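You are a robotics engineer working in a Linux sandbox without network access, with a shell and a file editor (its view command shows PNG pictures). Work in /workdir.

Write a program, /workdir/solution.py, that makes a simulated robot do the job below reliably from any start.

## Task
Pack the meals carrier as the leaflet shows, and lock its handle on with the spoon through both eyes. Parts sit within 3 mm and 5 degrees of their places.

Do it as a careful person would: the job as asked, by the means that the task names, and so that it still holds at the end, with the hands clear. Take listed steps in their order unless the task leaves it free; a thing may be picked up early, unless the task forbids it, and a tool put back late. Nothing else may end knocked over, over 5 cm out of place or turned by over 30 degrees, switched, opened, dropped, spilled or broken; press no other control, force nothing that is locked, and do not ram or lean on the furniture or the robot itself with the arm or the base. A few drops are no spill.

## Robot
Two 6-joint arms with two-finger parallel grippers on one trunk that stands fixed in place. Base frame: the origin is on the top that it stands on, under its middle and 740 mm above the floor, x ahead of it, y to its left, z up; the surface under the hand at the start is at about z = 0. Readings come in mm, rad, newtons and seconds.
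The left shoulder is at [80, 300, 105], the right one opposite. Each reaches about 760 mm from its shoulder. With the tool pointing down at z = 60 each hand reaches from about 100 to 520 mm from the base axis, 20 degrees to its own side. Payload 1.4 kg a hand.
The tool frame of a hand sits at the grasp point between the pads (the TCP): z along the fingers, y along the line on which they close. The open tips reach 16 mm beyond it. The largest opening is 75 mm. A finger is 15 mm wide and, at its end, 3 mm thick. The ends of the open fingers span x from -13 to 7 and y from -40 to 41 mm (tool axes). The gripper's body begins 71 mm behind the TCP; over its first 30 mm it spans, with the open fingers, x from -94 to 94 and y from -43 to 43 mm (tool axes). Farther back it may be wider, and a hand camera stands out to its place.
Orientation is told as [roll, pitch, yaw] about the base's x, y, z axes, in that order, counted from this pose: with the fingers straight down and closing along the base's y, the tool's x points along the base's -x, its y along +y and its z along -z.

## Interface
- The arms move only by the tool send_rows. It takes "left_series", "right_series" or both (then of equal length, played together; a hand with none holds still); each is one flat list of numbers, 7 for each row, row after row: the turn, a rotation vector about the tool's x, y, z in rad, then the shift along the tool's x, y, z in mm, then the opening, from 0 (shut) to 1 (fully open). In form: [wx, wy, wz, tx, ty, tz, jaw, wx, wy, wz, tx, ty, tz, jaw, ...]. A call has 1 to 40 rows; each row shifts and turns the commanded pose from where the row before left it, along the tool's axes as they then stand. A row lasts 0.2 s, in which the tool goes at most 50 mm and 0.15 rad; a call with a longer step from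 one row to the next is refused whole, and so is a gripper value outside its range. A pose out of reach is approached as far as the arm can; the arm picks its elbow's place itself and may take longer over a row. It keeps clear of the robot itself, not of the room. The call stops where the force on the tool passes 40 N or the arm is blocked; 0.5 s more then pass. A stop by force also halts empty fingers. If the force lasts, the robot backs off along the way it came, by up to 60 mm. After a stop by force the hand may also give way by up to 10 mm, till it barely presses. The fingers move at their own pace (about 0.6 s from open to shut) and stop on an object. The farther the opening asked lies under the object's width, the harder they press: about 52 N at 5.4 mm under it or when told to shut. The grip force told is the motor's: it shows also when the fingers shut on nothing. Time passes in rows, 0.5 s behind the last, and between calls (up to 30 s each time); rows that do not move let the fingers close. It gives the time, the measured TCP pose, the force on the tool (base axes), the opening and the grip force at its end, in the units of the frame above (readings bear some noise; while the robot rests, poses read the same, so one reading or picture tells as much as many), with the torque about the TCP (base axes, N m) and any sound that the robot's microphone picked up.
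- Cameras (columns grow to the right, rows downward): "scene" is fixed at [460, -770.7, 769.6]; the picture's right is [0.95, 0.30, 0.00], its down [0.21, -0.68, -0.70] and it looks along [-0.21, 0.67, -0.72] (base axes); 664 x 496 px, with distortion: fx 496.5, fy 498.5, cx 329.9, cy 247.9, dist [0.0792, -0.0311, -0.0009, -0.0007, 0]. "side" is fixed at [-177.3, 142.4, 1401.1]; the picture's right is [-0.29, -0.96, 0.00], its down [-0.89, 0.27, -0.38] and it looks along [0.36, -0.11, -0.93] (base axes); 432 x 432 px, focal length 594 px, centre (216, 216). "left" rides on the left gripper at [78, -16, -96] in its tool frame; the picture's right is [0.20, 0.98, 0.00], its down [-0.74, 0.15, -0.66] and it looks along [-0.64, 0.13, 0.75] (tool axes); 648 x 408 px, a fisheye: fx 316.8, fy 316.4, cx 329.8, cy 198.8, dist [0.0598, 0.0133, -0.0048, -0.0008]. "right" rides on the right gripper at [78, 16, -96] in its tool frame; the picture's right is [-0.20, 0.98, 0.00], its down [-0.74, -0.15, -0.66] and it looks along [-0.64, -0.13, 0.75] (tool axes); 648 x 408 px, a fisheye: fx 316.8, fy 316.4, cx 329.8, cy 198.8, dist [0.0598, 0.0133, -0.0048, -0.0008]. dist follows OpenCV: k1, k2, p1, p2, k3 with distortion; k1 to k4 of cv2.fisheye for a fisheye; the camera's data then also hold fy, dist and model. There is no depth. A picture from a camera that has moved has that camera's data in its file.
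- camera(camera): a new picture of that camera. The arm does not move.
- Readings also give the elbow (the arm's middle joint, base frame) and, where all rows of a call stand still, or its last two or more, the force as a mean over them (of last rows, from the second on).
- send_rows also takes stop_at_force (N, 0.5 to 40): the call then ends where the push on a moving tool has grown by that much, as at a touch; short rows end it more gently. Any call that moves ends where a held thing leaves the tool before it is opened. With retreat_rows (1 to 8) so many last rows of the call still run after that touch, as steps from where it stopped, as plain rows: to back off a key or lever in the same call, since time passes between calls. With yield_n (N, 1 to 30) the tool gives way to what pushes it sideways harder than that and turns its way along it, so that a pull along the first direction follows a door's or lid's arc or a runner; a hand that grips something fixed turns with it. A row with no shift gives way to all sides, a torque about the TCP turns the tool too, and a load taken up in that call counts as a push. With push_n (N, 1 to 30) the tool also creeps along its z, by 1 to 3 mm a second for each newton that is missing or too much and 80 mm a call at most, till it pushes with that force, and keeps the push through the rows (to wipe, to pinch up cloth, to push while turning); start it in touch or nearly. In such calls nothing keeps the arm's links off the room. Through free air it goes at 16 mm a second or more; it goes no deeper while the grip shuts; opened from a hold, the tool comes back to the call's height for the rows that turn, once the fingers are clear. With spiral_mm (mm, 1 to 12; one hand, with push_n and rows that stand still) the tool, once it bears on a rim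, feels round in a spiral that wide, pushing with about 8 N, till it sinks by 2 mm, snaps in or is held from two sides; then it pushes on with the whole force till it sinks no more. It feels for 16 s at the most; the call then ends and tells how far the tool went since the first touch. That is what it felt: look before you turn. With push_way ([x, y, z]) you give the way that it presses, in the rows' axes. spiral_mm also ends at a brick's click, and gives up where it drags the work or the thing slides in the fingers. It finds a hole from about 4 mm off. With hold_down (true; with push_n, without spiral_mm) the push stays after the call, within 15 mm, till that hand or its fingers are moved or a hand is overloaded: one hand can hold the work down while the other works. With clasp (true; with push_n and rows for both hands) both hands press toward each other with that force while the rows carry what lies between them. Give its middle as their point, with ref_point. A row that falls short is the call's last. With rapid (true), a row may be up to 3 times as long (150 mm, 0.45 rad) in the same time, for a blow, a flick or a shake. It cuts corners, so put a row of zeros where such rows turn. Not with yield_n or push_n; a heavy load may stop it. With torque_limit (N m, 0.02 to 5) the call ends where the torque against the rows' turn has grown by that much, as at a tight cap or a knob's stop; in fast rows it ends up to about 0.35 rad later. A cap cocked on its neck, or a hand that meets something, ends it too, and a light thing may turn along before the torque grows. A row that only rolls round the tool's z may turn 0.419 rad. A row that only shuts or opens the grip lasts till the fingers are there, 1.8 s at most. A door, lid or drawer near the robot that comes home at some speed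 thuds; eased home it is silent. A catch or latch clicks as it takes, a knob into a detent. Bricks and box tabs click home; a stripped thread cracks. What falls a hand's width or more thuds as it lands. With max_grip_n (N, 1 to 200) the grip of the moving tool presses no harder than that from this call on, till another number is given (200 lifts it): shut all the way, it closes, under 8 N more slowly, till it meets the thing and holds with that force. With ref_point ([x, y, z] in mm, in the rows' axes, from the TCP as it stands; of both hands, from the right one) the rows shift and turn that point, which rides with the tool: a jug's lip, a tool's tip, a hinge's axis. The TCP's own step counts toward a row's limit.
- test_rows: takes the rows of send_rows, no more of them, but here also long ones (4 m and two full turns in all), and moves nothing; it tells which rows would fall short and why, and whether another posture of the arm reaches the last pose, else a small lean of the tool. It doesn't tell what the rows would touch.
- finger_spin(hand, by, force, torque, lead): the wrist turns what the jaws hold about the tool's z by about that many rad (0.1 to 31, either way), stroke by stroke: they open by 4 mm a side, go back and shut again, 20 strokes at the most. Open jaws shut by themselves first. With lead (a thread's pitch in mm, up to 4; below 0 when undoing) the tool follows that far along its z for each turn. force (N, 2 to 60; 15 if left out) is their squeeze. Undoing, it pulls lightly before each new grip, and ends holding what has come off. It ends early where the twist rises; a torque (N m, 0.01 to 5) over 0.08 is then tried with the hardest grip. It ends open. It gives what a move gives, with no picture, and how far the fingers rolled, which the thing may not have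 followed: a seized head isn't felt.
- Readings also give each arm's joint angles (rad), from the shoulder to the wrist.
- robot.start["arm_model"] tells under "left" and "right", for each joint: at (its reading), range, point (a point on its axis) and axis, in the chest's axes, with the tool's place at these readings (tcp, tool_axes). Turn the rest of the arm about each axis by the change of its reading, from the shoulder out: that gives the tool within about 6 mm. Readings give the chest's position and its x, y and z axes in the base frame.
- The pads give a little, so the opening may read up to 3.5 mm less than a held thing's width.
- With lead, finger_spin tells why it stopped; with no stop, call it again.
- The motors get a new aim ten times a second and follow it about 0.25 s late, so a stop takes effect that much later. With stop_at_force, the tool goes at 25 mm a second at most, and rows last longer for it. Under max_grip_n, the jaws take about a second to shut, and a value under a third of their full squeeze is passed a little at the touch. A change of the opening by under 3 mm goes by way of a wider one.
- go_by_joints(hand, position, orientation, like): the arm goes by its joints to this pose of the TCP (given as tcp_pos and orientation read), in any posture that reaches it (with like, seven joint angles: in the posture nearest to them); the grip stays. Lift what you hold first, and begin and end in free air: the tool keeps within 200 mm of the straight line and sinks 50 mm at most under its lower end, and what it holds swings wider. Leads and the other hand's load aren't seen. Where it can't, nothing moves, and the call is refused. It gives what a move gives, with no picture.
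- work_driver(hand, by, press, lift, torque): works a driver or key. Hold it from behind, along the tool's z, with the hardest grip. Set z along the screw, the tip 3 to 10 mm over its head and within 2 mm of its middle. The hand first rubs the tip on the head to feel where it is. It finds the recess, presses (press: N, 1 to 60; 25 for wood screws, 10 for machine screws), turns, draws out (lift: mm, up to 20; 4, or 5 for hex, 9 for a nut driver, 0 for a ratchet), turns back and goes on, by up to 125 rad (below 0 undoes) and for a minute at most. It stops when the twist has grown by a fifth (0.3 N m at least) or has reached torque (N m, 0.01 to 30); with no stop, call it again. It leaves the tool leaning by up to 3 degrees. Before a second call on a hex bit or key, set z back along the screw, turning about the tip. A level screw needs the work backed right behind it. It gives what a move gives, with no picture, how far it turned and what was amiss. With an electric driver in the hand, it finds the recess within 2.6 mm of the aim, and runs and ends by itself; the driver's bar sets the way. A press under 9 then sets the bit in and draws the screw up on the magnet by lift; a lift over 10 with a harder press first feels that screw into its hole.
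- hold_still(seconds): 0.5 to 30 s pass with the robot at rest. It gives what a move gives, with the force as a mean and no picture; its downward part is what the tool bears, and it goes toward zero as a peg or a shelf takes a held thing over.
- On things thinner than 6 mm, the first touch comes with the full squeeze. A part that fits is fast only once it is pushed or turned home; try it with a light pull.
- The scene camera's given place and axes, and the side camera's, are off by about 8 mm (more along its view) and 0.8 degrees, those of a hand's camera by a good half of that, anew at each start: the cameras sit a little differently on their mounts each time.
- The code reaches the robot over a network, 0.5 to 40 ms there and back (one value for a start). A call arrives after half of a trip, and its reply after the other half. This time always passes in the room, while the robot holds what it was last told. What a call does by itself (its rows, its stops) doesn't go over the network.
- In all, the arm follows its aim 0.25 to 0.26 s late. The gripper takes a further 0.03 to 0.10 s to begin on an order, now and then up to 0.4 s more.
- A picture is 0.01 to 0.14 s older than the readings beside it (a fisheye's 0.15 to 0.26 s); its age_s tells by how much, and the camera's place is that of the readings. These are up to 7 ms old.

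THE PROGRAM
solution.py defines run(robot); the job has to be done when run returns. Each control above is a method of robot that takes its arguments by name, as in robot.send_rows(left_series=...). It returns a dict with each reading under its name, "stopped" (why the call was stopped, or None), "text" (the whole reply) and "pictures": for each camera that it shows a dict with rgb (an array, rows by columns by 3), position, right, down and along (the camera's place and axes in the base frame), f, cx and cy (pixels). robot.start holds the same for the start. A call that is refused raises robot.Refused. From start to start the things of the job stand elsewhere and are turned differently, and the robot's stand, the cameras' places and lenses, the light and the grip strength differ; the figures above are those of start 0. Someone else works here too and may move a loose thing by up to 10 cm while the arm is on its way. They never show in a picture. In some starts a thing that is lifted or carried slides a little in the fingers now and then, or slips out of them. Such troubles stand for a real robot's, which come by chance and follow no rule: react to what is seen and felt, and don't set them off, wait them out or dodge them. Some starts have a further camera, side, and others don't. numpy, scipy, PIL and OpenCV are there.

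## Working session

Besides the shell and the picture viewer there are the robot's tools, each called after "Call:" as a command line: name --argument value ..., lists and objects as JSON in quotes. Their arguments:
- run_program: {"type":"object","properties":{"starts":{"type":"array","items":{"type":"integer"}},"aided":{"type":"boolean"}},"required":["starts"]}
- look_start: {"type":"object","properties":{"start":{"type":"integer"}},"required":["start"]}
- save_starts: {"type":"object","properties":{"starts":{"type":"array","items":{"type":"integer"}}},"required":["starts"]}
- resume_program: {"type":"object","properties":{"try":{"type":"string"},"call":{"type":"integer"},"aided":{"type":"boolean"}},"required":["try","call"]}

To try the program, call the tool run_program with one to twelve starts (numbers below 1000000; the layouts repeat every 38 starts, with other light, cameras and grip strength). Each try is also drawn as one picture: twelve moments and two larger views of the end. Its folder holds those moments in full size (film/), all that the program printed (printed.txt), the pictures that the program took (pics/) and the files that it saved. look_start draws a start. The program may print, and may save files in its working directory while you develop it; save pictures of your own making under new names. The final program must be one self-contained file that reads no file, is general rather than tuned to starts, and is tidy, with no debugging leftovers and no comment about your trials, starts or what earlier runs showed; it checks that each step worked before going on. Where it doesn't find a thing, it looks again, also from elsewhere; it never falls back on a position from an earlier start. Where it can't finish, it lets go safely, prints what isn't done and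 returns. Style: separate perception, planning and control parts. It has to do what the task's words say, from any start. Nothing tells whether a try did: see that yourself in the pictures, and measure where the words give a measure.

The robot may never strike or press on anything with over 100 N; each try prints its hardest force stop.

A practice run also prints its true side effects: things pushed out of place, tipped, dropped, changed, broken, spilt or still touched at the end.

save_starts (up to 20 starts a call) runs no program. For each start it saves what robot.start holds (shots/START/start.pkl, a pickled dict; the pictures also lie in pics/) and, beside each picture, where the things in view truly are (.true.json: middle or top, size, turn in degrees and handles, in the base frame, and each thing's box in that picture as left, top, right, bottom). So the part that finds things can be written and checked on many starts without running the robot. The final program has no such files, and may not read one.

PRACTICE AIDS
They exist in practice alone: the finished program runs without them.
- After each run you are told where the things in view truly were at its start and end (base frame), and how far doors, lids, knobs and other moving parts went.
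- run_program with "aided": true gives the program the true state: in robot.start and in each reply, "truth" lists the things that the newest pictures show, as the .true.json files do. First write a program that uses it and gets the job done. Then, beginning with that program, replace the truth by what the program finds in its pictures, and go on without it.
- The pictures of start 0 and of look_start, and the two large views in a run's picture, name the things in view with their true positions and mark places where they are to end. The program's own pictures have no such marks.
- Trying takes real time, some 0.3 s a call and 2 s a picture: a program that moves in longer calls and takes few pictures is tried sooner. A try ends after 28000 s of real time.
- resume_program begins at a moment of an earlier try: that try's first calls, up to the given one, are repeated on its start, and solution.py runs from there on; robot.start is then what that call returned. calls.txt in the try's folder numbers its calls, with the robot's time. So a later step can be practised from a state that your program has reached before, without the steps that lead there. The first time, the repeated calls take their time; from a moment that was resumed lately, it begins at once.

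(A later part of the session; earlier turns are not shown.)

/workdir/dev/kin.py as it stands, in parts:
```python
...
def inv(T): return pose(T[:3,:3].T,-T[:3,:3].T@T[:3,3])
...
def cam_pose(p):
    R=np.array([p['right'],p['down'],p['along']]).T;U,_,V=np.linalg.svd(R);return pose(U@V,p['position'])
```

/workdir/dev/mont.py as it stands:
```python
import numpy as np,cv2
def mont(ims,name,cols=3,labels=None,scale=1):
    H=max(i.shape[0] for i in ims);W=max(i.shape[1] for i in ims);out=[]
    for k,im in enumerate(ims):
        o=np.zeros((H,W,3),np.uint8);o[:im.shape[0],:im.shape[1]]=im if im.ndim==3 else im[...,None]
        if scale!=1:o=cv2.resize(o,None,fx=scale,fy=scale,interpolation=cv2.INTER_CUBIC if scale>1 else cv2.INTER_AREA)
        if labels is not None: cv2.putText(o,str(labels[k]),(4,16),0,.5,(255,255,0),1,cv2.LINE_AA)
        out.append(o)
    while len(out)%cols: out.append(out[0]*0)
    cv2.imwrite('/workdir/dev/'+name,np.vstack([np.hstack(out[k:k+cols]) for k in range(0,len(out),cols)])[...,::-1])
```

View /workdir/dev/a.png

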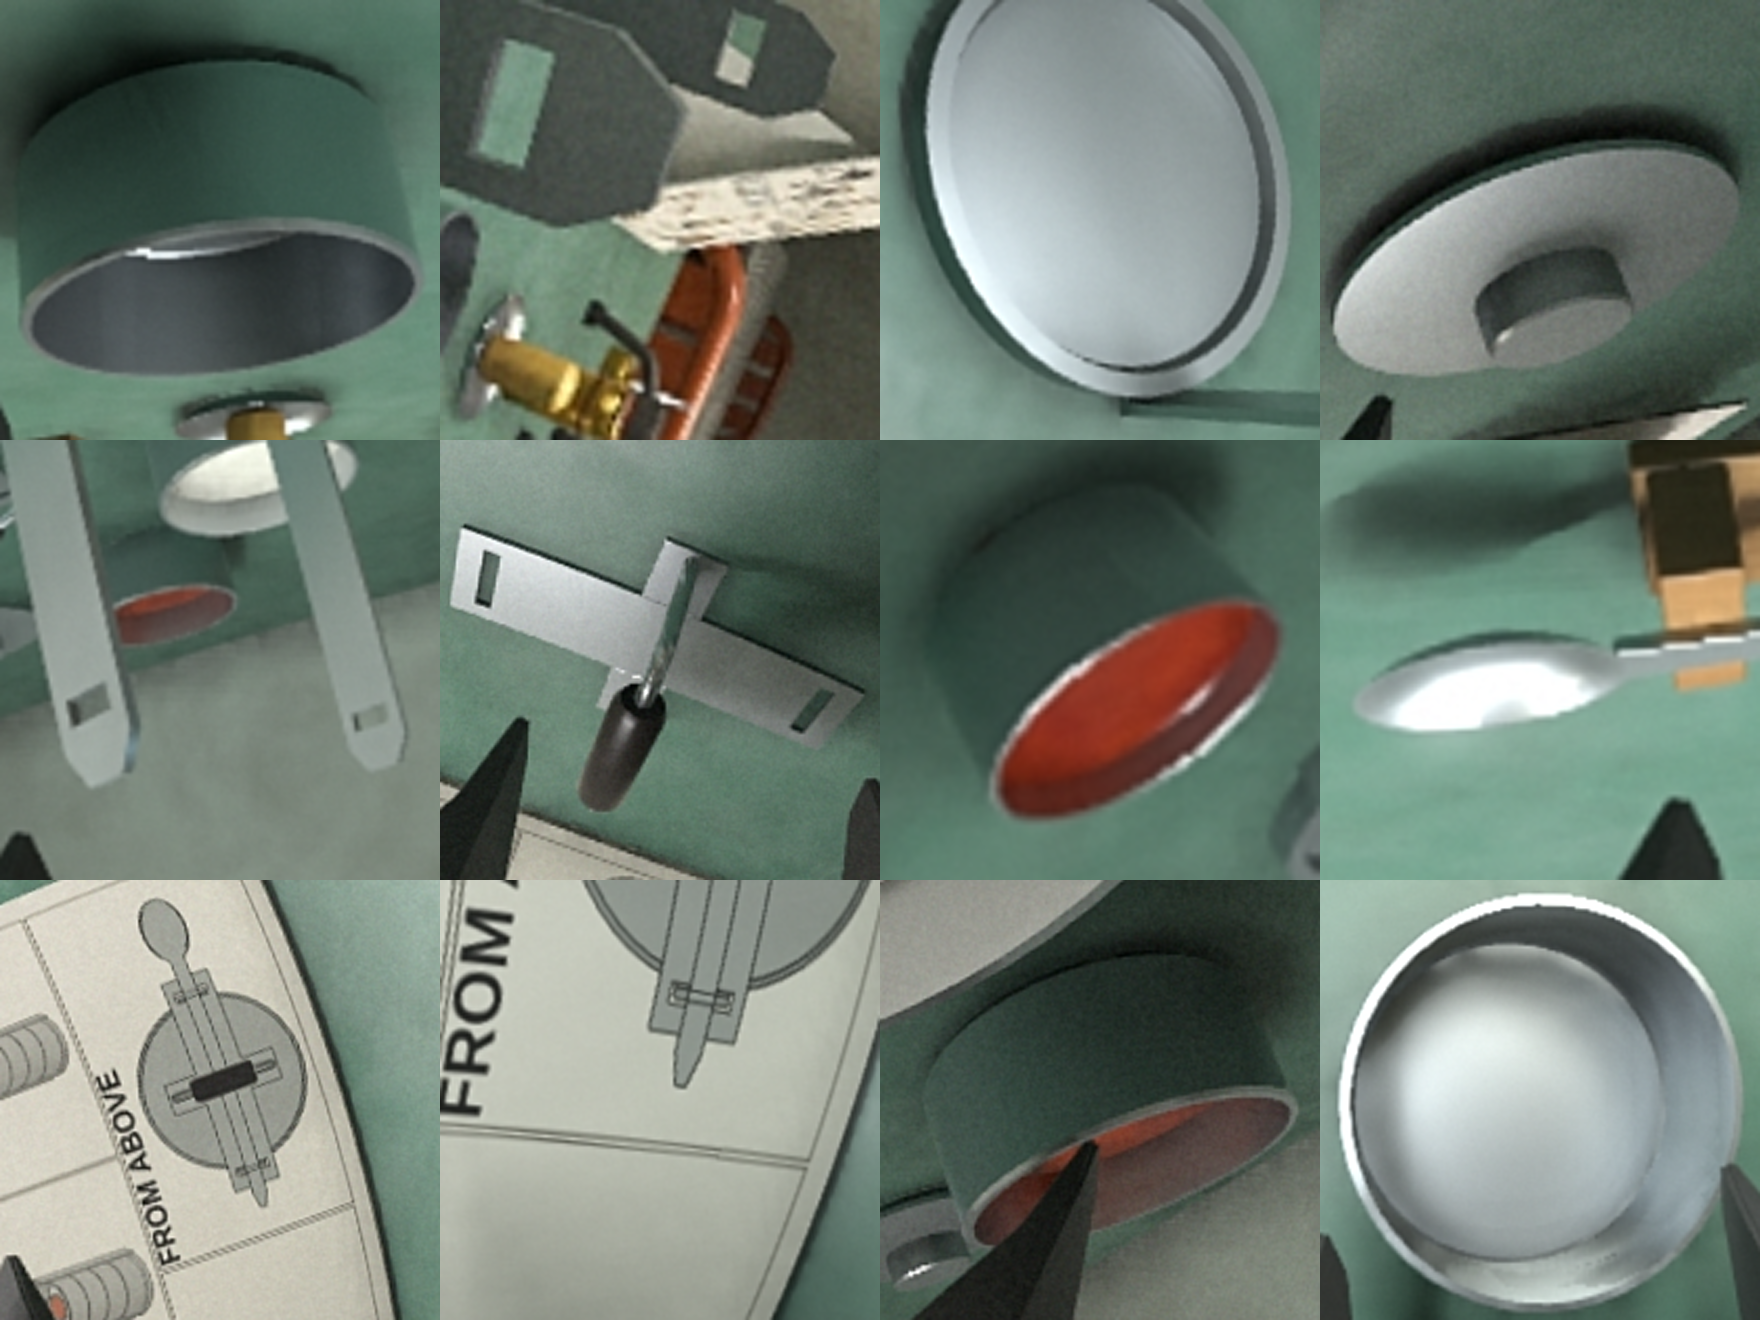

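```bash
mkdir -p /workdir/src; cd /workdir/src; cat > 10_geometry.py <<'E'
import itertools

import cv2
import numpy as np
from scipy.spatial.transform import Rotation

# =============================================================================
# Geometry and kinematics (mm, rad; poses are 4 x 4, twists are shift then turn)
# =============================================================================

HANDS = ("left", "right")
SIDE = {"left": 1, "right": -1}
OTHER = {"left": "right", "right": "left"}
UP = np.array([0.0, 0.0, 1.0])
FINGERS_DOWN = np.diag([-1.0, 1.0, -1.0])
JOINT_LOW = np.array([-2.583, -1.536, 0.035, -1.536, 0.035, -2.059])
JOINT_HIGH = np.array([3.019, 2.059, 3.054, 1.536, 3.107, 2.059])
FULL_GAP = 75.0


def rot(vector):
    return cv2.Rodrigues(np.asarray(vector, float))[0]


def rotvec(R):
    return Rotation.from_matrix(R).as_rotvec()


def rot_x(a):
    c, s = np.cos(a), np.sin(a)
    return np.array([[1, 0, 0], [0, c, -s], [0, s, c]])


def rot_y(a):
    c, s = np.cos(a), np.sin(a)
    return np.array([[c, 0, s], [0, 1, 0], [-s, 0, c]])


def rot_z(a):
    c, s = np.cos(a), np.sin(a)
    return np.array([[c, -s, 0], [s, c, 0], [0, 0, 1]])


def pose(R=None, p=(0, 0, 0)):
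    T = np.eye(4)
    if R is not None:
        T[:3, :3] = R
    T[:3, 3] = p
    return T


def shift(x=0.0, y=0.0, z=0.0):
    return pose(p=(x, y, z))


def inverse(T):
    return pose(T[:3, :3].T, -T[:3, :3].T @ T[:3, 3])


def apply(T, points):
    return np.asarray(points, float) @ T[:3, :3].T + T[:3, 3]


def unit(v):
    return v / np.maximum(np.linalg.norm(v, axis=-1, keepdims=True), 1e-12)


def wrap(angle, period=2 * np.pi):
    return (angle + period / 2) % period - period / 2


def yaw_of(T):
    return np.arctan2(T[1, 0], T[0, 0])


def tilt_of(T):
    return np.arccos(np.clip(T[2, 2], -1, 1))


def skew(v):
    return np.array([[0, -v[2], v[1]], [v[2], 0, -v[0]], [-v[1], v[0], 0]])


def screw_matrix(turn):
    angle, K = max(np.linalg.norm(turn), 1e-4), skew(turn)
    return np.eye(3) + (1 - np.cos(angle)) / angle**2 * K + (angle - np.sin(angle)) / angle**3 * K @ K


def exp_twist(twist):
    return pose(rot(twist[3:]), screw_matrix(twist[3:]) @ twist[:3])


def log_pose(T):
    turn = rotvec(T[:3, :3])
    return np.r_[np.linalg.solve(screw_matrix(turn), T[:3, 3]), turn]


def adjoint(T):
    A = np.zeros((6, 6))
    A[:3, :3] = A[3:, 3:] = T[:3, :3]
    A[:3, 3:] = skew(T[:3, 3]) @ T[:3, :3]
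    return A


def gap_between(A, B):
    """Distance and angle between two poses."""
    cosine = (np.sum(A[:3, :3] * B[:3, :3]) - 1) / 2
    return np.linalg.norm(A[:3, 3] - B[:3, 3]), np.arccos(np.clip(cosine, -1, 1))


def blend(A, B, t):
    R = A[:3, :3] @ rot(t * rotvec(A[:3, :3].T @ B[:3, :3]))
    return pose(R, A[:3, 3] + t * (B[:3, 3] - A[:3, 3]))


def straight(A, B, step, turn=0.1):
    """Poses along the straight way from A (left out) to B."""
    distance, angle = gap_between(A, B)
    count = max(1, int(np.ceil(max(distance / step, angle / turn))))
    return [blend(A, B, k / count) for k in range(1, count + 1)]


def arm_base(hand):
    return np.array([60.0, 300.0 * SIDE[hand], 105.0])


def link_poses(hand, q):
    """Poses of the six links and of the tool."""
    s = SIDE[hand]
    steps = (
        pose(rot_z(-s * q[0]), arm_base(hand)),
        pose(rot_y(q[1]), (20, 0, 0)),
        pose(rot_y(q[2]), (0, 0, 264)),
        pose(rot_y(q[3]), (-60, 0, 245)),
        pose(rot_x(-s * (q[4] - np.pi / 2)), (0, 0, 74)),
        pose(rot_z(-s * q[5])),
        shift(44, 0, 166.3),
    )
    return list(itertools.accumulate(steps, np.matmul))


def tool_pose(hand, q):
    return link_poses(hand, q)[-1]


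def joint_twists(hand, q):
    """Base-frame twist of the tool for a unit turn of each joint (6 x 6)."""
    s, links = SIDE[hand], link_poses(hand, q)
    columns = zip(links, (2, 1, 1, 1, 0, 2), (-s, 1, 1, 1, -s, -s))
    axes = np.array([T[:3, k] * sign for T, k, sign in columns])
    origins = np.array([T[:3, 3] for T in links[:6]])
    return np.hstack([np.cross(origins, axes), axes]).T


def solve_joints(hand, T):
    """Elbow-up joint angles of a tool pose, limits unchecked; None beyond the arm's length."""
    s = SIDE[hand]
    wrist = apply(T, (-44, 0, -166.3)) - arm_base(hand)
    swing = np.arctan2(wrist[1], wrist[0])
    R = rot_z(-swing) @ T[:3, :3]
    lean = -np.arcsin(np.clip(R[1, 2], -1, 1))
    pitch = np.arctan2(R[0, 2], R[2, 2]) % (2 * np.pi)
    roll = yaw_of(rot_x(-lean) @ rot_y(-pitch) @ R)
    out = np.hypot(wrist[0], wrist[1]) - 20 - 74 * np.sin(pitch)
    up = wrist[2] - 74 * np.cos(pitch)
    upper, fore = 264.0, np.hypot(60, 245)
    cosine = (out**2 + up**2 - upper**2 - fore**2) / (2 * upper * fore)
    if abs(cosine) > 0.99:
        return None
    bend = np.arccos(cosine)
    shoulder = np.arctan2(out, up) - np.arctan2(fore * np.sin(bend), upper + fore * cosine)
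    elbow = bend + np.arctan2(60, 245)
    return np.array([-s * swing, shoulder, elbow, pitch - shoulder - elbow, np.pi / 2 - s * lean, -s * roll])


def joint_margin(q):
    """How far a posture is from the nearest joint limit or from the stretched elbow."""
    if q is None:
        return -1.0
    return min((q - JOINT_LOW).min(), (JOINT_HIGH - q).min(), (q[2] - 0.45) / 2)


E
cat > 30_pictures.py <<'E'
# =============================================================================
# Perception: pictures and the fit of a shape to their edges
# =============================================================================

EDGE_BINS = 12


class Picture:
    """One camera image, with its lens and its edge maps."""

    def __init__(self, data):
        self.rgb = np.ascontiguousarray(data["rgb"])
        self.height, self.width = self.rgb.shape[:2]
        self.focal = np.array([data["f"], data.get("fy", data["f"])])
        self.centre = np.array([data["cx"], data["cy"]]) - 0.5
        self.dist = data.get("dist")
        self.fisheye = data.get("model") == "fisheye"
        axes = np.array([data["right"], data["down"], data["along"]], float).T
        left, _, right = np.linalg.svd(axes)
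        self.told_pose = pose(left @ right, data["position"])
        mix = np.array([[0.33, 0.34, 0.33], [-1.0, 1.3, -0.3], [0.4, 0.3, -0.7]], np.float32)
        self.tones = cv2.transform(self.rgb.astype(np.float32), mix)
        self._distances = None

    def project(self, points):
        """Pixels of points given in the camera's axes."""
        xy, z = points[..., :2], points[..., 2:]
        if self.fisheye:
            r = np.maximum(np.linalg.norm(xy, axis=-1, keepdims=True), 1e-9)
            angle = np.minimum(np.arctan2(r, z), 1.7)
            a, (k1, k2, k3, k4) = angle**2, self.dist[:4]
            xy = xy / r * angle * (1 + a * (k1 + a * (k2 + a * (k3 + a * k4))))
        else:
            xy = np.clip(xy / np.maximum(z, 1.0), -1.2, 1.2)
            if self.dist is not None:
                k1, k2, p1, p2, k3 = self.dist
                x, y = xy[..., 0], xy[..., 1]
                a = x * x + y * y
                k = 1 + a * (k1 + a * (k2 + a * k3))
                xy = np.stack([x * k + 2 * p1 * x * y + p2 * (a + 2 * x * x),
                               y * k + 2 * p2 * x * y + p1 * (a + 2 * y * y)], -1)
        return xy * self.focal + self.centre

    def contains(self, pixels, border=4):
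        u, v = pixels[..., 0], pixels[..., 1]
        return (u > border) & (u < self.width - 1 - border) & (v > border) & (v < self.height - 1 - border)

    def sample(self, image, pixels):
        return cv2.remap(image, pixels.astype(np.float32), None, cv2.INTER_LINEAR,
                         borderMode=cv2.BORDER_REPLICATE)

    @property
    def distances(self):
        """For each edge direction, the distance of every pixel to the nearest such edge."""
        if self._distances is None:
            smooth = cv2.GaussianBlur(self.tones, (0, 0), 1.0)
            gain = 100 / (cv2.GaussianBlur(self.tones[..., 0], (0, 0), 3) + 25)
            gx, gy = cv2.Sobel(smooth, -1, 1, 0), cv2.Sobel(smooth, -1, 0, 1)
            xx, yy, xy = (gx * gx).sum(2), (gy * gy).sum(2), (gx * gy).sum(2)
            angle, size = 0.5 * np.arctan2(2 * xy, xx - yy), np.sqrt(xx + yy) * gain
            edges = cv2.Canny((size * np.cos(angle)).astype(np.int16), (size * np.sin(angle)).astype(np.int16),
                              18, 34, L2gradient=True) > 0
            self._distances = np.array([
                cv2.distanceTransform(
                    (~(edges & (np.abs(wrap(angle - k * np.pi / EDGE_BINS, np.pi)) < 0.33))).astype(np.uint8),
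                    cv2.DIST_L2, 3)
                for k in range(EDGE_BINS)])
        return self._distances

    def edge_distance(self, pixels, normals):
        bins = np.rint(np.arctan2(normals[..., 1], normals[..., 0]) / np.pi * EDGE_BINS).astype(int) % EDGE_BINS
        u = np.clip(pixels[..., 0] + 0.5, 0, self.width - 1).astype(int)
        v = np.clip(pixels[..., 1] + 0.5, 0, self.height - 1).astype(int)
        return np.where(self.contains(pixels, 0), self.distances[bins, v, u], 99.0)

    def edges_across(self, pixels, normals, spread):
        """Offset along each normal of the most likely edge, its strength and its signed contrast."""
        offsets = np.arange(-7, 7.01, 0.5)
        along = normals[:, ::-1] * (1, -1)
        grid = pixels[:, None] + offsets[:, None] * normals[:, None]
        profile = sum(self.sample(self.tones, grid + k * along[:, None]) for k in (-2, -1, 0, 1, 2)) / 5
        level = profile[..., 0]
        slope = np.linalg.norm(profile[:, 2:] - profile[:, :-2], axis=2)
        slope = (slope[:, :-2] + 2 * slope[:, 1:-1] + slope[:, 2:]) / 4
        before, here, after = slope[:, :-2], slope[:, 1:-1], slope[:, 2:]
        peak = (here > before) & (here >= after)
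        place = offsets[3:-3] + 0.25 * (after - before) / np.maximum(2 * here - before - after, 1e-6) * peak
        strength = here * 100 / (level.mean(1, keepdims=True) + 25)
        merit = np.where(peak, np.log(np.clip(strength - 2.0, 1e-3, 25)) - 0.5 * (place / spread) ** 2, -1e9)
        rows, best = np.arange(len(pixels)), merit.argmax(1)
        low, high = level[rows, best + 1], level[rows, best + 5]
        return place[rows, best], strength[rows, best] * peak[rows, best], (high - low) / (high + low + 10)


class Outline:
    """A shape's edge points as one picture shows them, with their change under a twist of the shape."""

    def __init__(self, picture, seen_pose, points, tangents):
        R, inside = seen_pose[:3, :3], apply(seen_pose, points)
        self.pixels = picture.project(inside)
        by_shift = np.stack([picture.project(inside + 0.01 * R[:, k]) - self.pixels for k in range(3)], -1) * 100
        self.flow = np.concatenate([by_shift, np.cross(points[:, None], by_shift)], -1)
        self.normals = unit(np.einsum("nij,nj->ni", by_shift, tangents))[:, ::-1] * (1, -1)
        self.across = np.einsum("ni,nij->nj", self.normals, self.flow)


class Fit:
    """A shape matched to a picture's edges, starting from a Gaussian belief about its pose."""

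    def __init__(self, picture, expected, covariance, visible_edges, rng):
        self.picture, self.expected, self.visible_edges = picture, expected, visible_edges
        values, vectors = np.linalg.eigh(covariance)
        self.root = vectors * np.sqrt(np.maximum(values, 1e-14))
        self.support, self.merit, self.count = 0.0, -np.inf, 0
        self.points, self.tangents = visible_edges(expected)
        if len(self.points) >= 16:
            for start in self._coarse_starts(rng):
                self._refine(start)

    def _pose_at(self, z):
        return self.expected @ exp_twist(self.root @ z)

    def _coarse_starts(self, rng):
        """Promising poses, in units of the belief's spread, by an annealed random search."""
        stride = max(1, len(self.points) // 90)
        points, tangents = self.points[::stride], self.tangents[::stride]

        def search(mean, root, count):
            outline = Outline(self.picture, self._pose_at(mean), points, tangents)
            flow = outline.flow @ self.root
            reach = np.sqrt(np.mean(np.sum((flow @ root) ** 2, axis=(1, 2))))
            steps = rng.standard_normal((count, 6)) @ root.T
            pixels = outline.pixels + (steps @ flow.reshape(-1, 6).T).reshape(count, -1, 2)
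            distance = self.picture.edge_distance(pixels, outline.normals)
            score = np.maximum(0, 1 - distance / np.clip(0.4 * reach, 2.5, 9)).mean(1)
            return mean + steps[np.argsort(0.004 * np.sum((mean + steps) ** 2, 1) - score)], flow, reach

        starts = [np.zeros(6)]
        if search(starts[0], np.eye(6), 1)[2] < 1.2:
            return starts
        ranked, flow, reach = search(starts[0], 1.3 * np.eye(6), 3000)
        for _ in range(3):
            mean, root = ranked[0], 0.45 * np.eye(6)
            apart = np.linalg.norm((ranked - mean) @ flow.reshape(-1, 6).T, axis=1) / np.sqrt(len(flow))
            ranked = ranked[apart > 0.4 * reach]
            for _ in range(5):
                elite, _, left = search(mean, root, 300)
                mean = elite[:12].mean(0)
                root = np.linalg.cholesky(np.cov(elite[:24].T) + 0.12 * root @ root.T)
                if left < 2.0:
                    break
            starts.append(mean)
        return starts

    def _refine(self, z):
        """Robust Gauss-Newton steps; the result is kept if it is the best so far."""
        points, tangents = self.visible_edges(self._pose_at(z)) if z.any() else (self.points, self.tangents)
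        if len(points) < 16:
            return
        glow = 0.3
        share = min(1.0, 30 / len(points)) / 0.35**2
        for spread in (2.0, 1.5, 1.1, 0.9, 0.8, 0.7):
            outline = Outline(self.picture, self._pose_at(z), points, tangents)
            offset, strength, contrast = self.picture.edges_across(outline.pixels, outline.normals, spread)
            trust = np.clip((strength - 2.0) / 5.0, 0, 1)
            weight = share * trust * np.maximum(0, 1 - ((offset + glow * contrast) / (2 * spread)) ** 2) ** 2
            # Bright faces look a little larger than they are: that glow is a seventh unknown.
            J = np.c_[outline.across @ self.root, -contrast]
            target = offset + J[:, :6] @ z
            prior = np.diag([1, 1, 1, 1, 1, 1, 6.0])
            solution = np.linalg.solve(J.T * weight @ J + prior, J.T * weight @ target + prior[6] * 0.3)
            z, glow = solution[:6], solution[6]
        residual = target - J @ solution
        hits = np.clip(strength - 2.0, 0, 1.5) / 1.5 * np.exp(-0.5 * (residual / 0.7) ** 2)
        support = hits.sum() / max(len(points), 0.8 * len(self.points))
        merit = support - 0.004 * z @ z
        if merit > self.merit:
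            J = np.c_[outline.across, -contrast]
            A, b = J.T * weight @ J, J.T * weight @ target
            A[6, 6] += prior[6, 6]
            b[6] += prior[6, 6] * 0.3
            self.information = A[:6, :6] - np.outer(A[:6, 6], A[6, :6]) / A[6, 6]
            self.pull = b[:6] - A[:6, 6] * b[6] / A[6, 6]
            self.support, self.merit, self.count = support, merit, len(points)
            self.surprise, self.pose = np.linalg.norm(z), self._pose_at(z)
            self.dbg = (points, outline, offset, residual, weight / share, contrast, glow, hits)  # DEV


E
cat > ../dev/shapes0.py <<'E'
def circle(r,z,n):
    a=np.arange(n)*2*np.pi/n
    return np.c_[r*np.cos(a),r*np.sin(a),np.full(n,z),-np.sin(a),np.cos(a),np.zeros(n)]
def seg(a,b,n):
    a,b=np.array(a,float),np.array(b,float);L=np.linalg.norm(b-a);m=min(.3,1.5/L)
    t=np.linspace(m,1-m,n) if n>1 else np.array([.5])
    return np.c_[a+t[:,None]*(b-a),np.tile(unit(b-a),(n,1))]
def poly(P,ns): return np.vstack([seg(P[i],P[(i+1)%len(P)],n) for i,n in enumerate(ns) if n])
def turned(E): return np.vstack([E,E*(-1,-1,1,-1,-1,1)])
def blocked(solids,P,eye):
    D=eye-P;hit=np.zeros(len(P),bool)
    with np.errstate(all='ignore'):
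      for kind,*a in solids:
        if kind=='box':
            t0,t1=(np.array(a[0])+.15-P)/D,(np.array(a[1])-.15-P)/D
            n,f=np.minimum(t0,t1).max(1),np.maximum(t0,t1).min(1)
            hit|=(n<f)&(f>0)&(n<1)
        elif kind=='disc':
            t=(a[2]-P[:,2])/D[:,2];r=np.linalg.norm(P[:,:2]+t[:,None]*D[:,:2],axis=1)
            hit|=(t>0)&(t<1)&(r>=a[0])&(r<a[1])
        else:
            A=(D[:,:2]**2).sum(1);B=(D[:,:2]*P[:,:2]).sum(1);C=(P[:,:2]**2).sum(1)-a[0]**2
            s=np.sqrt(B*B-A*C)
            for t in((-B-s)/A,(-B+s)/A):
                z=P[:,2]+t*D[:,2];hit|=(t>0)&(t<1)&(z>a[1])&(z<a[2])
    return hit
D0=dict(tR=52,tRi=49.6,tH=47,tF=4.5,fR=56,fRi=49.6,fH=8,ux0=57.5,ux1=60,uw=10,uc=211,ut=221,utw=4,ew=6.3,e0=199,e1=205,
 lR=53.5,lH=7,kR=18,kH=24,hL=70,hW=16,hT=2.5,cW=9,cL=38,s0=55.7,s1=61.7,sW=11.5,cR=24,cRi=22.8,cH=27,
 pW=5,pZ=26.5,pT=-104,pC=-92,pTw=2,bX=83,bA=21,bB=14.5,bZ=27,LW=210,Ly0=-96,Lz0=2,Ly1=92,Lz1=265)
def shapes(d):
    g=type('D',(),d);S={}
    S['tin']=(np.vstack([circle(g.tR,g.tH,72),circle(g.tRi,g.tH,72),circle(g.tR,g.tF,36)]),[('tube',g.tR-.2,g.tF,g.tH-.2),('tube',g.tRi+.2,0,g.tH-.2),('disc',0,g.tR-.2,g.tF+.2)])
    S['cup']=(np.vstack([circle(g.cR,g.cH,40),circle(g.cRi,g.cH,40)]),[('tube',g.cR-.2,0,g.cH-.2),('disc',0,g.cR-.2,20)])
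    S['lid']=(np.vstack([circle(g.lR,g.lH,80),circle(g.kR,g.kH,28)]),[('tube',g.kR-.2,0,g.kH-.2),('disc',0,g.lR-.2,g.lH-.2)])
    U=[]
    for x in(g.ux0,g.ux1):
        U+=[poly([(x,-g.uw,10),(x,-g.uw,g.uc),(x,-g.utw,g.ut),(x,g.utw,g.ut),(x,g.uw,g.uc),(x,g.uw,10)],(24,3,3,3,24,0)),poly([(x,-g.ew,g.e0),(x,g.ew,g.e0),(x,g.ew,g.e1),(x,-g.ew,g.e1)],(4,2,4,2))]
    B=[((g.ux0,-g.uw,0),(g.ux1,g.uw,g.e0)),((g.ux0,-g.uw,g.e1),(g.ux1,g.uw,g.uc)),((g.ux0,-g.uw,0),(g.ux1,-g.ew,g.uc)),((g.ux0,g.ew,0),(g.ux1,g.uw,g.uc)),((g.ux0,-g.utw,g.e1),(g.ux1,g.utw,g.ut))]
    B=[('box',a,b) for a,b in B]+[('box',(-b[0],a[1],a[2]),(-a[0],b[1],b[2])) for a,b in B]
    S['frame']=(np.vstack([circle(g.fR,g.fH,72),circle(g.fRi,g.fH,48),turned(np.vstack(U))]),B+[('disc',0,g.fR-.2,g.fH-.2)])
    z=g.hT
    S['handle']=(turned(np.vstack([poly([(g.cW,-g.cL,z),(g.cW,-g.hW,z),(g.hL,-g.hW,z),(g.hL,g.hW,z),(g.cW,g.hW,z),(g.cW,g.cL,z),(-g.cW,g.cL,z)],(5,14,8,14,5,4,0)),poly([(g.s0,-g.sW,z),(g.s1,-g.sW,z),(g.s1,g.sW,z),(g.s0,g.sW,z)],(2,5,2,5))])),
       [('box',(-g.hL,-g.hW,0),(g.hL,g.hW,z)),('box',(-9,-24,43),(9,24,61)),('box',(-3,-35,48),(3,35,56)),('box',(-3,29,0),(3,36,55)),('box',(-3,-36,0),(3,-29,55))])
    z=g.pZ;a=np.linspace(-2.6,2.6,24)
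    S['spoon']=(np.vstack([poly([(60,g.pW,z),(g.pC,g.pW,z),(g.pT,g.pTw,z),(g.pT,-g.pTw,z),(g.pC,-g.pW,z),(60,-g.pW,z)],(30,3,2,3,30,0)),np.c_[g.bX+g.bA*np.cos(a),g.bB*np.sin(a),a*0+g.bZ,unit(np.c_[-g.bA*np.sin(a),g.bB*np.cos(a),a*0])]]),[])
    S['leaflet']=(poly([(-g.LW,g.Ly0,g.Lz0),(g.LW,g.Ly0,g.Lz0),(g.LW,g.Ly1,g.Lz1),(-g.LW,g.Ly1,g.Lz1)],(50,40,50,40)),[])
    return S
E
cat > ../dev/lib0.py <<'E'
for f in ('src/10_geometry.py','src/30_pictures.py','dev/shapes0.py','dev/mont.py'): exec(open('/workdir/'+f).read())
import pickle,time
np.set_printoptions(precision=2,suppress=True,linewidth=170)
KIND={'carrier frame':'frame','boiled rice tin':'tin','dal tin':'tin','chicken curry tin':'tin','empty tin':'tin','pickle cup':'cup','carrier lid':'lid','carrier handle':'handle','locking spoon':'spoon','leaflet':'leaflet'}
E
cat > ../dev/off1.py <<'E'
from lib0 import *
import sys
run=sys.argv[1]
W,L=pickle.load(open(f'../runs/{run}/log.pkl','rb'))
L=[l for l in L if l['cam'] in HANDS and l['tag'] not in('hand','jaw')]
try: D0.update(pickle.load(open('dims.pkl','rb')))
except: pass
S=shapes(D0);rng=np.random.default_rng(0)
mask={}
for h in HANDS:
    m=np.median([l['pic']['rgb'].mean(2) for l in L if l['cam']==h],0)<58
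    m[:120]=0;mask[h]=cv2.dilate(cv2.morphologyEx(m.astype(np.uint8),cv2.MORPH_CLOSE,np.ones((25,25))),np.ones((11,11)))
def tp(t): return pose(rot_z(np.radians(t['yaw'])),(*t['centre'][:2],0))
out=[];ims=[]
for k,l in enumerate(L):
    B={t['name']:tp(t) for t in l.get('truth',W) if t['name'] in KIND}
    if run.startswith('004'):
        if k>=2: B['chicken curry tin'][:2,3]=(395,343)
        if k>=20: B['carrier frame']=pose(rot_z(np.radians(115)),(290,-2,0))
    pic=Picture(l['pic']);C0=pic.told_pose
    def vis(n):
        def f(M):
            E=S[KIND[n]][0];P=E[:,:3];uv=pic.project(apply(M,P));ok=pic.contains(uv)
            ok[ok]&=mask[l['cam']][uv[ok,1].astype(int),uv[ok,0].astype(int)]==0
            eye=inverse(M)[:3,3]
            if ok.sum()>10:
              for m in B:
                X=inverse(B[m])@B[n];ok&=~blocked(S[KIND[m]][1],apply(X,P),apply(X,eye))
            f.ok=ok
            return P[ok],E[ok,3:]
        return f
    def size(n):
        P=vis(n)(inverse(C0)@B[n])[0]
        return len(P)/len(S[KIND[n]][0])/np.linalg.norm(B[n][:3,3]-C0[:3,3])*{'tin':1,'lid':.9,'frame':.6,'leaflet':.8}.get(KIND[n],.5)
    order=[n for n in sorted(B,key=size,reverse=True) if size(n)>0 and np.linalg.norm(B[n][:3,3]-C0[:3,3])<650]
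    best=None
    for first in order[:3]:
        C=C0.copy();P=np.diag(np.r_[[7.]*3,[.045]*3]**2);fits={}
        for n in [first]+[n for n in order if n!=first]:
            M=inverse(C)@B[n];H=-adjoint(inverse(M));Q=np.diag(np.r_[.5,.5,.5,.003,.003,.01]**2)*(16 if n=='leaflet' else 1)
            F=Fit(pic,M,H@P@H.T+Q,vis(n),rng)
            if F.support>.45 and F.surprise<5:
                G=np.linalg.inv(np.eye(6)+F.information@(H@P@H.T+Q))
                C=C@exp_twist(P@H.T@G@F.pull);P=P-P@H.T@G@F.information@H@P;P=(P+P.T)/2;fits[n]=F
        sc=sum(F.support**2*min(F.count,100) for F in fits.values())
        if best is None or sc>best[0]: best=(sc,C,fits)
    if best is None: continue
    sc,C,fits=best;im=pic.rgb.copy();obs={}
    for n,F in fits.items():
        pts,o,off,res,w,con,glow,hits=F.dbg;E=S[KIND[n]][0][:,:3]
        idx=np.array([np.abs(E-p).sum(1).argmin() for p in pts]);obs[n]=(idx,o.pixels+off[:,None]*o.normals,o.normals,w,con,F.support)
        for p,h in zip(o.pixels,hits): cv2.circle(im,tuple(np.rint(p).astype(int)),1,(0,0,255) if h>.5 else (255,0,255),-1)
    ims.append(im);out.append(dict(k=k,C=C,obs=obs,B=B,l=l))
    print(k,l['cam'][0],np.degrees(rotvec(C[:3,:3]@C0[:3,:3].T)),' '.join('%s:%.2f'%(n.split()[-2 if 'tin' in n else -1][:4],F.support) for n,F in fits.items()))
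pickle.dump(out,open(f'off_{run}.pkl','wb'));mont(ims[::4][:12],'a.png',4,scale=.7)
E
cd ../dev; time python3 off1.py 004_start5
```

```text
0 l [ 0.99 -0.65  1.56] curr:0.89 rice:0.95 lid:0.89 hand:0.98
1 l [ 0.73 -2.43  2.58] dal:0.77 rice:0.87 hand:0.93 leaf:0.74 fram:0.76
2 l [ 2.02  1.49 -1.19] rice:0.81 leaf:0.81 lid:0.90 hand:0.92 fram:0.87
3 l [ 1.12 -3.27  1.94] rice:0.87 curr:0.95 lid:0.91 leaf:1.00
4 l [ 1.83 -1.49  2.28] dal:0.65 curr:0.91 lid:0.90 rice:0.82 hand:0.92 leaf:0.92 fram:0.72
5 l [ 0.04 -4.11  1.48] curr:0.76 rice:0.97 lid:0.88 leaf:1.00
6 l [ 0.73 -0.96  2.22] curr:0.78 lid:0.96 hand:0.98 rice:0.89
7 l [ 0.42 -2.22  1.66] leaf:0.99 lid:0.92
8 l [ 0.65 -0.25  2.26] lid:0.88 curr:0.86 rice:0.85 leaf:0.51 fram:0.77 hand:0.83
9 l [ 0.91 -1.25  2.19] hand:0.90 rice:0.76 lid:0.88 curr:0.71 leaf:0.87
10 l [ 0.4  -1.64  2.5 ] hand:0.93 curr:0.76 rice:0.98 lid:0.96 leaf:0.84
11 l [2.25 0.41 1.09] hand:0.94 curr:0.79 rice:0.82 leaf:0.81 cup:0.93 fram:0.80
12 l [ 1.22 -1.08  2.08] hand:0.88 rice:0.76 lid:0.78 curr:0.77
13 l [ 1.14 -2.37  2.21] cup:0.92 rice:0.78 hand:0.91 spoo:0.74 fram:0.74 leaf:0.92
14 l [ 1.44 -1.43  2.22] hand:0.94 rice:0.80 dal:0.78 leaf:0.61 fram:0.71
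15 l [-1.11 -2.02  2.67] fram:0.76 rice:0.95 dal:0.71 cup:0.89 spoo:0.81 leaf:0.82
16 l [ 0.98 -1.38  1.96] rice:0.79 dal:0.74 fram:0.80 leaf:0.78 cup:0.96 hand:0.76 lid:0.97 curr:0.65
17 l [-2.01 -0.07  2.24] dal:0.85 fram:0.72
18 l [-0.04  0.23  1.89] cup:0.89 dal:0.85 rice:0.87 fram:0.70 spoo:0.80 empt:0.80 leaf:0.82
19 l [ 0.53 -0.83  1.63] cup:0.83 dal:0.96 fram:0.71 rice:0.85 spoo:0.97 hand:0.91
20 l [-0.16 -1.37  2.41] cup:0.82 dal:0.91 fram:0.45 hand:0.89 spoo:0.97 leaf:0.75 rice:0.72
21 l [-0.63 -0.3   0.84] leaf:0.72
22 l [-2.44  1.32  0.07] leaf:0.74
23 l [-1.75  0.23  0.15] leaf:0.79
24 r [-1.09 -0.68  0.7 ] fram:0.85 dal:0.96 cup:0.48 spoo:0.91
25 r [ 0.16 -0.77  0.47] dal:0.76 fram:0.84
26 r [-0.47 -1.7   0.68] fram:0.74 dal:0.79 hand:0.71 cup:0.83 leaf:0.68
27 r [ 0.23 -0.88  1.07] empt:0.95 spoo:0.82
28 r [-1.39 -0.13  0.94] cup:0.90 empt:0.88 spoo:0.93 dal:0.68 fram:0.72
29 r [-0.74 -0.02  1.02] spoo:0.97 empt:0.74
30 r [-1.23 -1.25  0.77] cup:0.73 spoo:0.97 hand:0.93 fram:0.86 leaf:0.93
31 r [-0.71 -1.35  1.18] cup:0.77 spoo:0.92 fram:0.81 rice:0.81 leaf:0.99
32 r [-1.49 -1.65  0.16] spoo:0.96 dal:0.76 cup:0.76 hand:0.66 leaf:0.57 fram:0.74
33 r [ 1.68 -0.23  1.93] spoo:0.90
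34 r [-1.28  0.45  0.37] leaf:0.97 spoo:0.90 empt:0.94
35 r [-1.5  -0.77 -0.7 ] spoo:0.95 cup:0.72 leaf:0.87
36 r [-0.72 -1.06  1.94] empt:0.90 spoo:0.91
37 r [-0.83  0.1   0.91] leaf:0.84 spoo:0.96 cup:0.92
38 r [-1.29  0.11 -0.14] spoo:0.95 empt:0.85 leaf:0.96
39 r [-0.12 -0.68  0.7 ] rice:0.62 dal:0.78 curr:0.79 cup:0.71 fram:0.77 hand:0.90 spoo:0.98
40 r [ 0.07 -0.74  0.73] fram:0.78 dal:0.62 curr:0.78 rice:0.69 hand:0.87
41 r [-0.41 -1.87  0.35] curr:0.86 dal:0.68 cup:0.79 fram:0.72 rice:0.65 leaf:0.95
42 r [-1.06 -1.08 -0.38] cup:0.82 leaf:0.82 spoo:0.95 fram:0.76 hand:0.93 dal:0.99
43 r [-0.28 -1.36  0.16] curr:0.78 rice:0.66 leaf:0.77 hand:0.92 fram:0.70
44 r [-1.12 -0.69  0.24] dal:0.98 fram:0.76 leaf:0.74 empt:0.72 cup:0.83
45 r [-1.1  -0.89  0.46] fram:0.79 dal:0.82 cup:0.79 hand:0.93 rice:0.67 leaf:0.74 lid:1.00 spoo:0.97 empt:0.90
46 r [-0.99  4.37  0.04] leaf:0.99
47 r [-2.13 -0.58 -0.14] leaf:0.82 lid:0.94
48 r [-0.7   4.08 -2.53] leaf:0.85
real	0m22.380s
user	0m42.011s
sys	0m0.392s
```

```bash
cd /workdir/dev; export OMP_NUM_THREADS=1 OPENBLAS_NUM_THREADS=1; cat > off2.py <<'E'
from lib0 import *
import sys
O=pickle.load(open('off_004_start5.pkl','rb'))
try: D0.update(pickle.load(open('dims.pkl','rb')))
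except: pass
keys=[k for k in D0 if k not in('tR','tH','Ly0','pT')]
def bid(n,o): return (n,round(o['B'][n][0,3]))
BP={bid(n,o):o['B'][n].copy() for o in O for n in o['obs']};bl=list(BP)
nd=len(keys);nb=3*len(bl);N=nd+nb+6*len(O)+3
gl=np.array([.3,0,0])
for it in range(8):
    S=shapes(D0);dS=[{k:(v[0]-S[k][0])[:,:3]*100 for k,v in shapes({**D0,key:D0[key]+.01}).items()} for key in keys]
    A=np.diag(np.r_[[.2]*nd,[.1,.1,1000]*len(bl),[.01,.01,.01,100,100,100]*len(O),1,1e-2,1e-2]);b=np.zeros(N);R=[]
    for i,o in enumerate(O):
        pic=o.setdefault('pic',Picture(o['l']['pic']));o['info']=np.zeros((6,6))
        for n,(idx,uv,nr,w,con,sup) in o['obs'].items():
            E=S[KIND[n]][0][idx];M=inverse(o['C'])@BP[bid(n,o)];ol=Outline(pic,M,E[:,:3],E[:,3:])
            dist=np.linalg.norm(apply(M,E[:,:3]),axis=1)
            r=((uv-ol.pixels-gl[1:])*ol.normals).sum(1)+gl[0]*con
            J=np.zeros((len(r),N))
            for j in range(nd): J[:,j]=(ol.across[:,:3]*dS[j][KIND[n]][idx]).sum(1)
            j=nd+3*bl.index(bid(n,o));J[:,j:j+3]=ol.across[:,[0,1,5]]
            J[:,nd+nb+6*i:][:,:6]=-ol.across@adjoint(inverse(M));J[:,-3]=-con;J[:,-2:]=ol.normals
            ww=w/(1+(r/.5)**2)*np.where((dist>280)&(n!='leaflet'),.2,1);A+=J.T*ww@J;b+=J.T*ww@r;R+=list(r[w>.5])
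            Jc=J[:,nd+nb+6*i:][:,:6];o['info']+=Jc.T*ww@Jc*min(1,30/len(r))/.3**2
    x=np.linalg.solve(A,b)
    for j,k in enumerate(keys): D0[k]+=x[j]
    for j,k in enumerate(bl): v=x[nd+3*j:];BP[k]=BP[k]@pose(rot_z(v[2]),(v[0],v[1],0))
    for i,o in enumerate(O): o['C']=o['C']@exp_twist(x[nd+nb+6*i:][:6])
    gl+=x[-3:]
print(np.median(np.abs(R))*1.48,gl)
print(' '.join('%s=%.2f'%(k,v) for k,v in D0.items()))
if len(sys.argv)>1:
  for k in bl: print(k,BP[k][:2,3],'%.1f'%np.degrees(yaw_of(BP[k])))
pickle.dump(D0,open('dims.pkl','wb'))
pickle.dump([dict(C=o['C'],info=o['info'],told=o['pic'].told_pose,cam=o['l']['cam'],r=o['l']['r']) for o in O],open('cams5.pkl','wb'))
E
python3 off2.py; python3 off1.py 004_start5 >/dev/null; python3 off2.py;python3 off1.py 004_start5 >/dev/null; python3 off2.py 1
```

```text
0.2674520988630986 [ 0.68 -0.55 -0.05]
tR=52.00 tRi=49.69 tH=47.00 tF=5.42 fR=56.01 fRi=50.53 fH=9.56 ux0=57.22 ux1=60.33 uw=10.07 uc=212.84 ut=222.25 utw=4.26 ew=6.23 e0=201.60 e1=207.58 lR=53.40 lH=7.62 kR=17.89 kH=24.16 hL=69.99 hW=15.97 hT=2.93 cW=9.78 cL=37.91 s0=55.50 s1=61.62 sW=11.38 cR=23.82 cRi=22.89 cH=27.04 pW=4.61 pZ=27.10 pT=-104.00 pC=-93.10 pTw=1.85 bX=82.21 bA=20.56 bB=14.35 bZ=27.18 LW=210.32 Ly0=-96.00 Lz0=5.11 Ly1=83.82 Lz1=267.09
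0.23819909780261034 [ 0.78 -1.12  0.71]
tR=52.00 tRi=49.73 tH=47.00 tF=5.57 fR=55.96 fRi=50.61 fH=9.58 ux0=57.14 ux1=60.29 uw=10.07 uc=213.04 ut=221.50 utw=4.65 ew=6.21 e0=201.90 e1=207.88 lR=53.35 lH=7.50 kR=17.88 kH=23.91 hL=69.94 hW=15.92 hT=3.04 cW=9.78 cL=37.82 s0=55.45 s1=61.64 sW=11.39 cR=23.77 cRi=22.94 cH=26.90 pW=4.52 pZ=26.73 pT=-104.00 pC=-93.78 pTw=1.82 bX=82.72 bA=20.66 bB=14.30 bZ=26.92 LW=210.50 Ly0=-96.00 Lz0=5.14 Ly1=57.30 Lz1=266.47
0.22476156128105296 [ 0.7  -0.71  0.38]
tR=52.00 tRi=49.71 tH=47.00 tF=5.58 fR=55.96 fRi=50.58 fH=9.59 ux0=57.12 ux1=60.25 uw=10.07 uc=212.96 ut=221.14 utw=4.91 ew=6.22 e0=201.88 e1=207.85 lR=53.38 lH=7.48 kR=17.89 kH=23.90 hL=69.93 hW=15.94 hT=3.03 cW=9.79 cL=37.84 s0=55.45 s1=61.59 sW=11.37 cR=23.75 cRi=22.93 cH=26.89 pW=4.56 pZ=26.40 pT=-104.00 pC=-94.29 pTw=1.81 bX=83.05 bA=20.94 bB=14.49 bZ=26.59 LW=210.60 Ly0=-96.00 Lz0=4.98 Ly1=54.70 Lz1=266.42
('chicken curry tin', 341) [340.94 361.66] 152.0
('boiled rice tin', 294) [294.58 200.27] 59.0
('carrier lid', 544) [544.16 355.36] 41.0
('carrier handle', 431) [431.02 129.72] -94.4
('dal tin', 133) [132.75 -82.16] 180.0
('leaflet', 635) [635.61 -11.53] -95.5
('carrier frame', 282) [282.01  -5.68] 107.2
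('chicken curry tin', 395) [395.16 344.08] 152.0
('pickle cup', 328) [ 328.18 -189.7 ] 90.0
('locking spoon', 381) [ 381.03 -325.22] -122.4
('empty tin', 207) [ 207.11 -445.63] 157.0
('carrier frame', 290) [289.68  -1.53] 115.3
```

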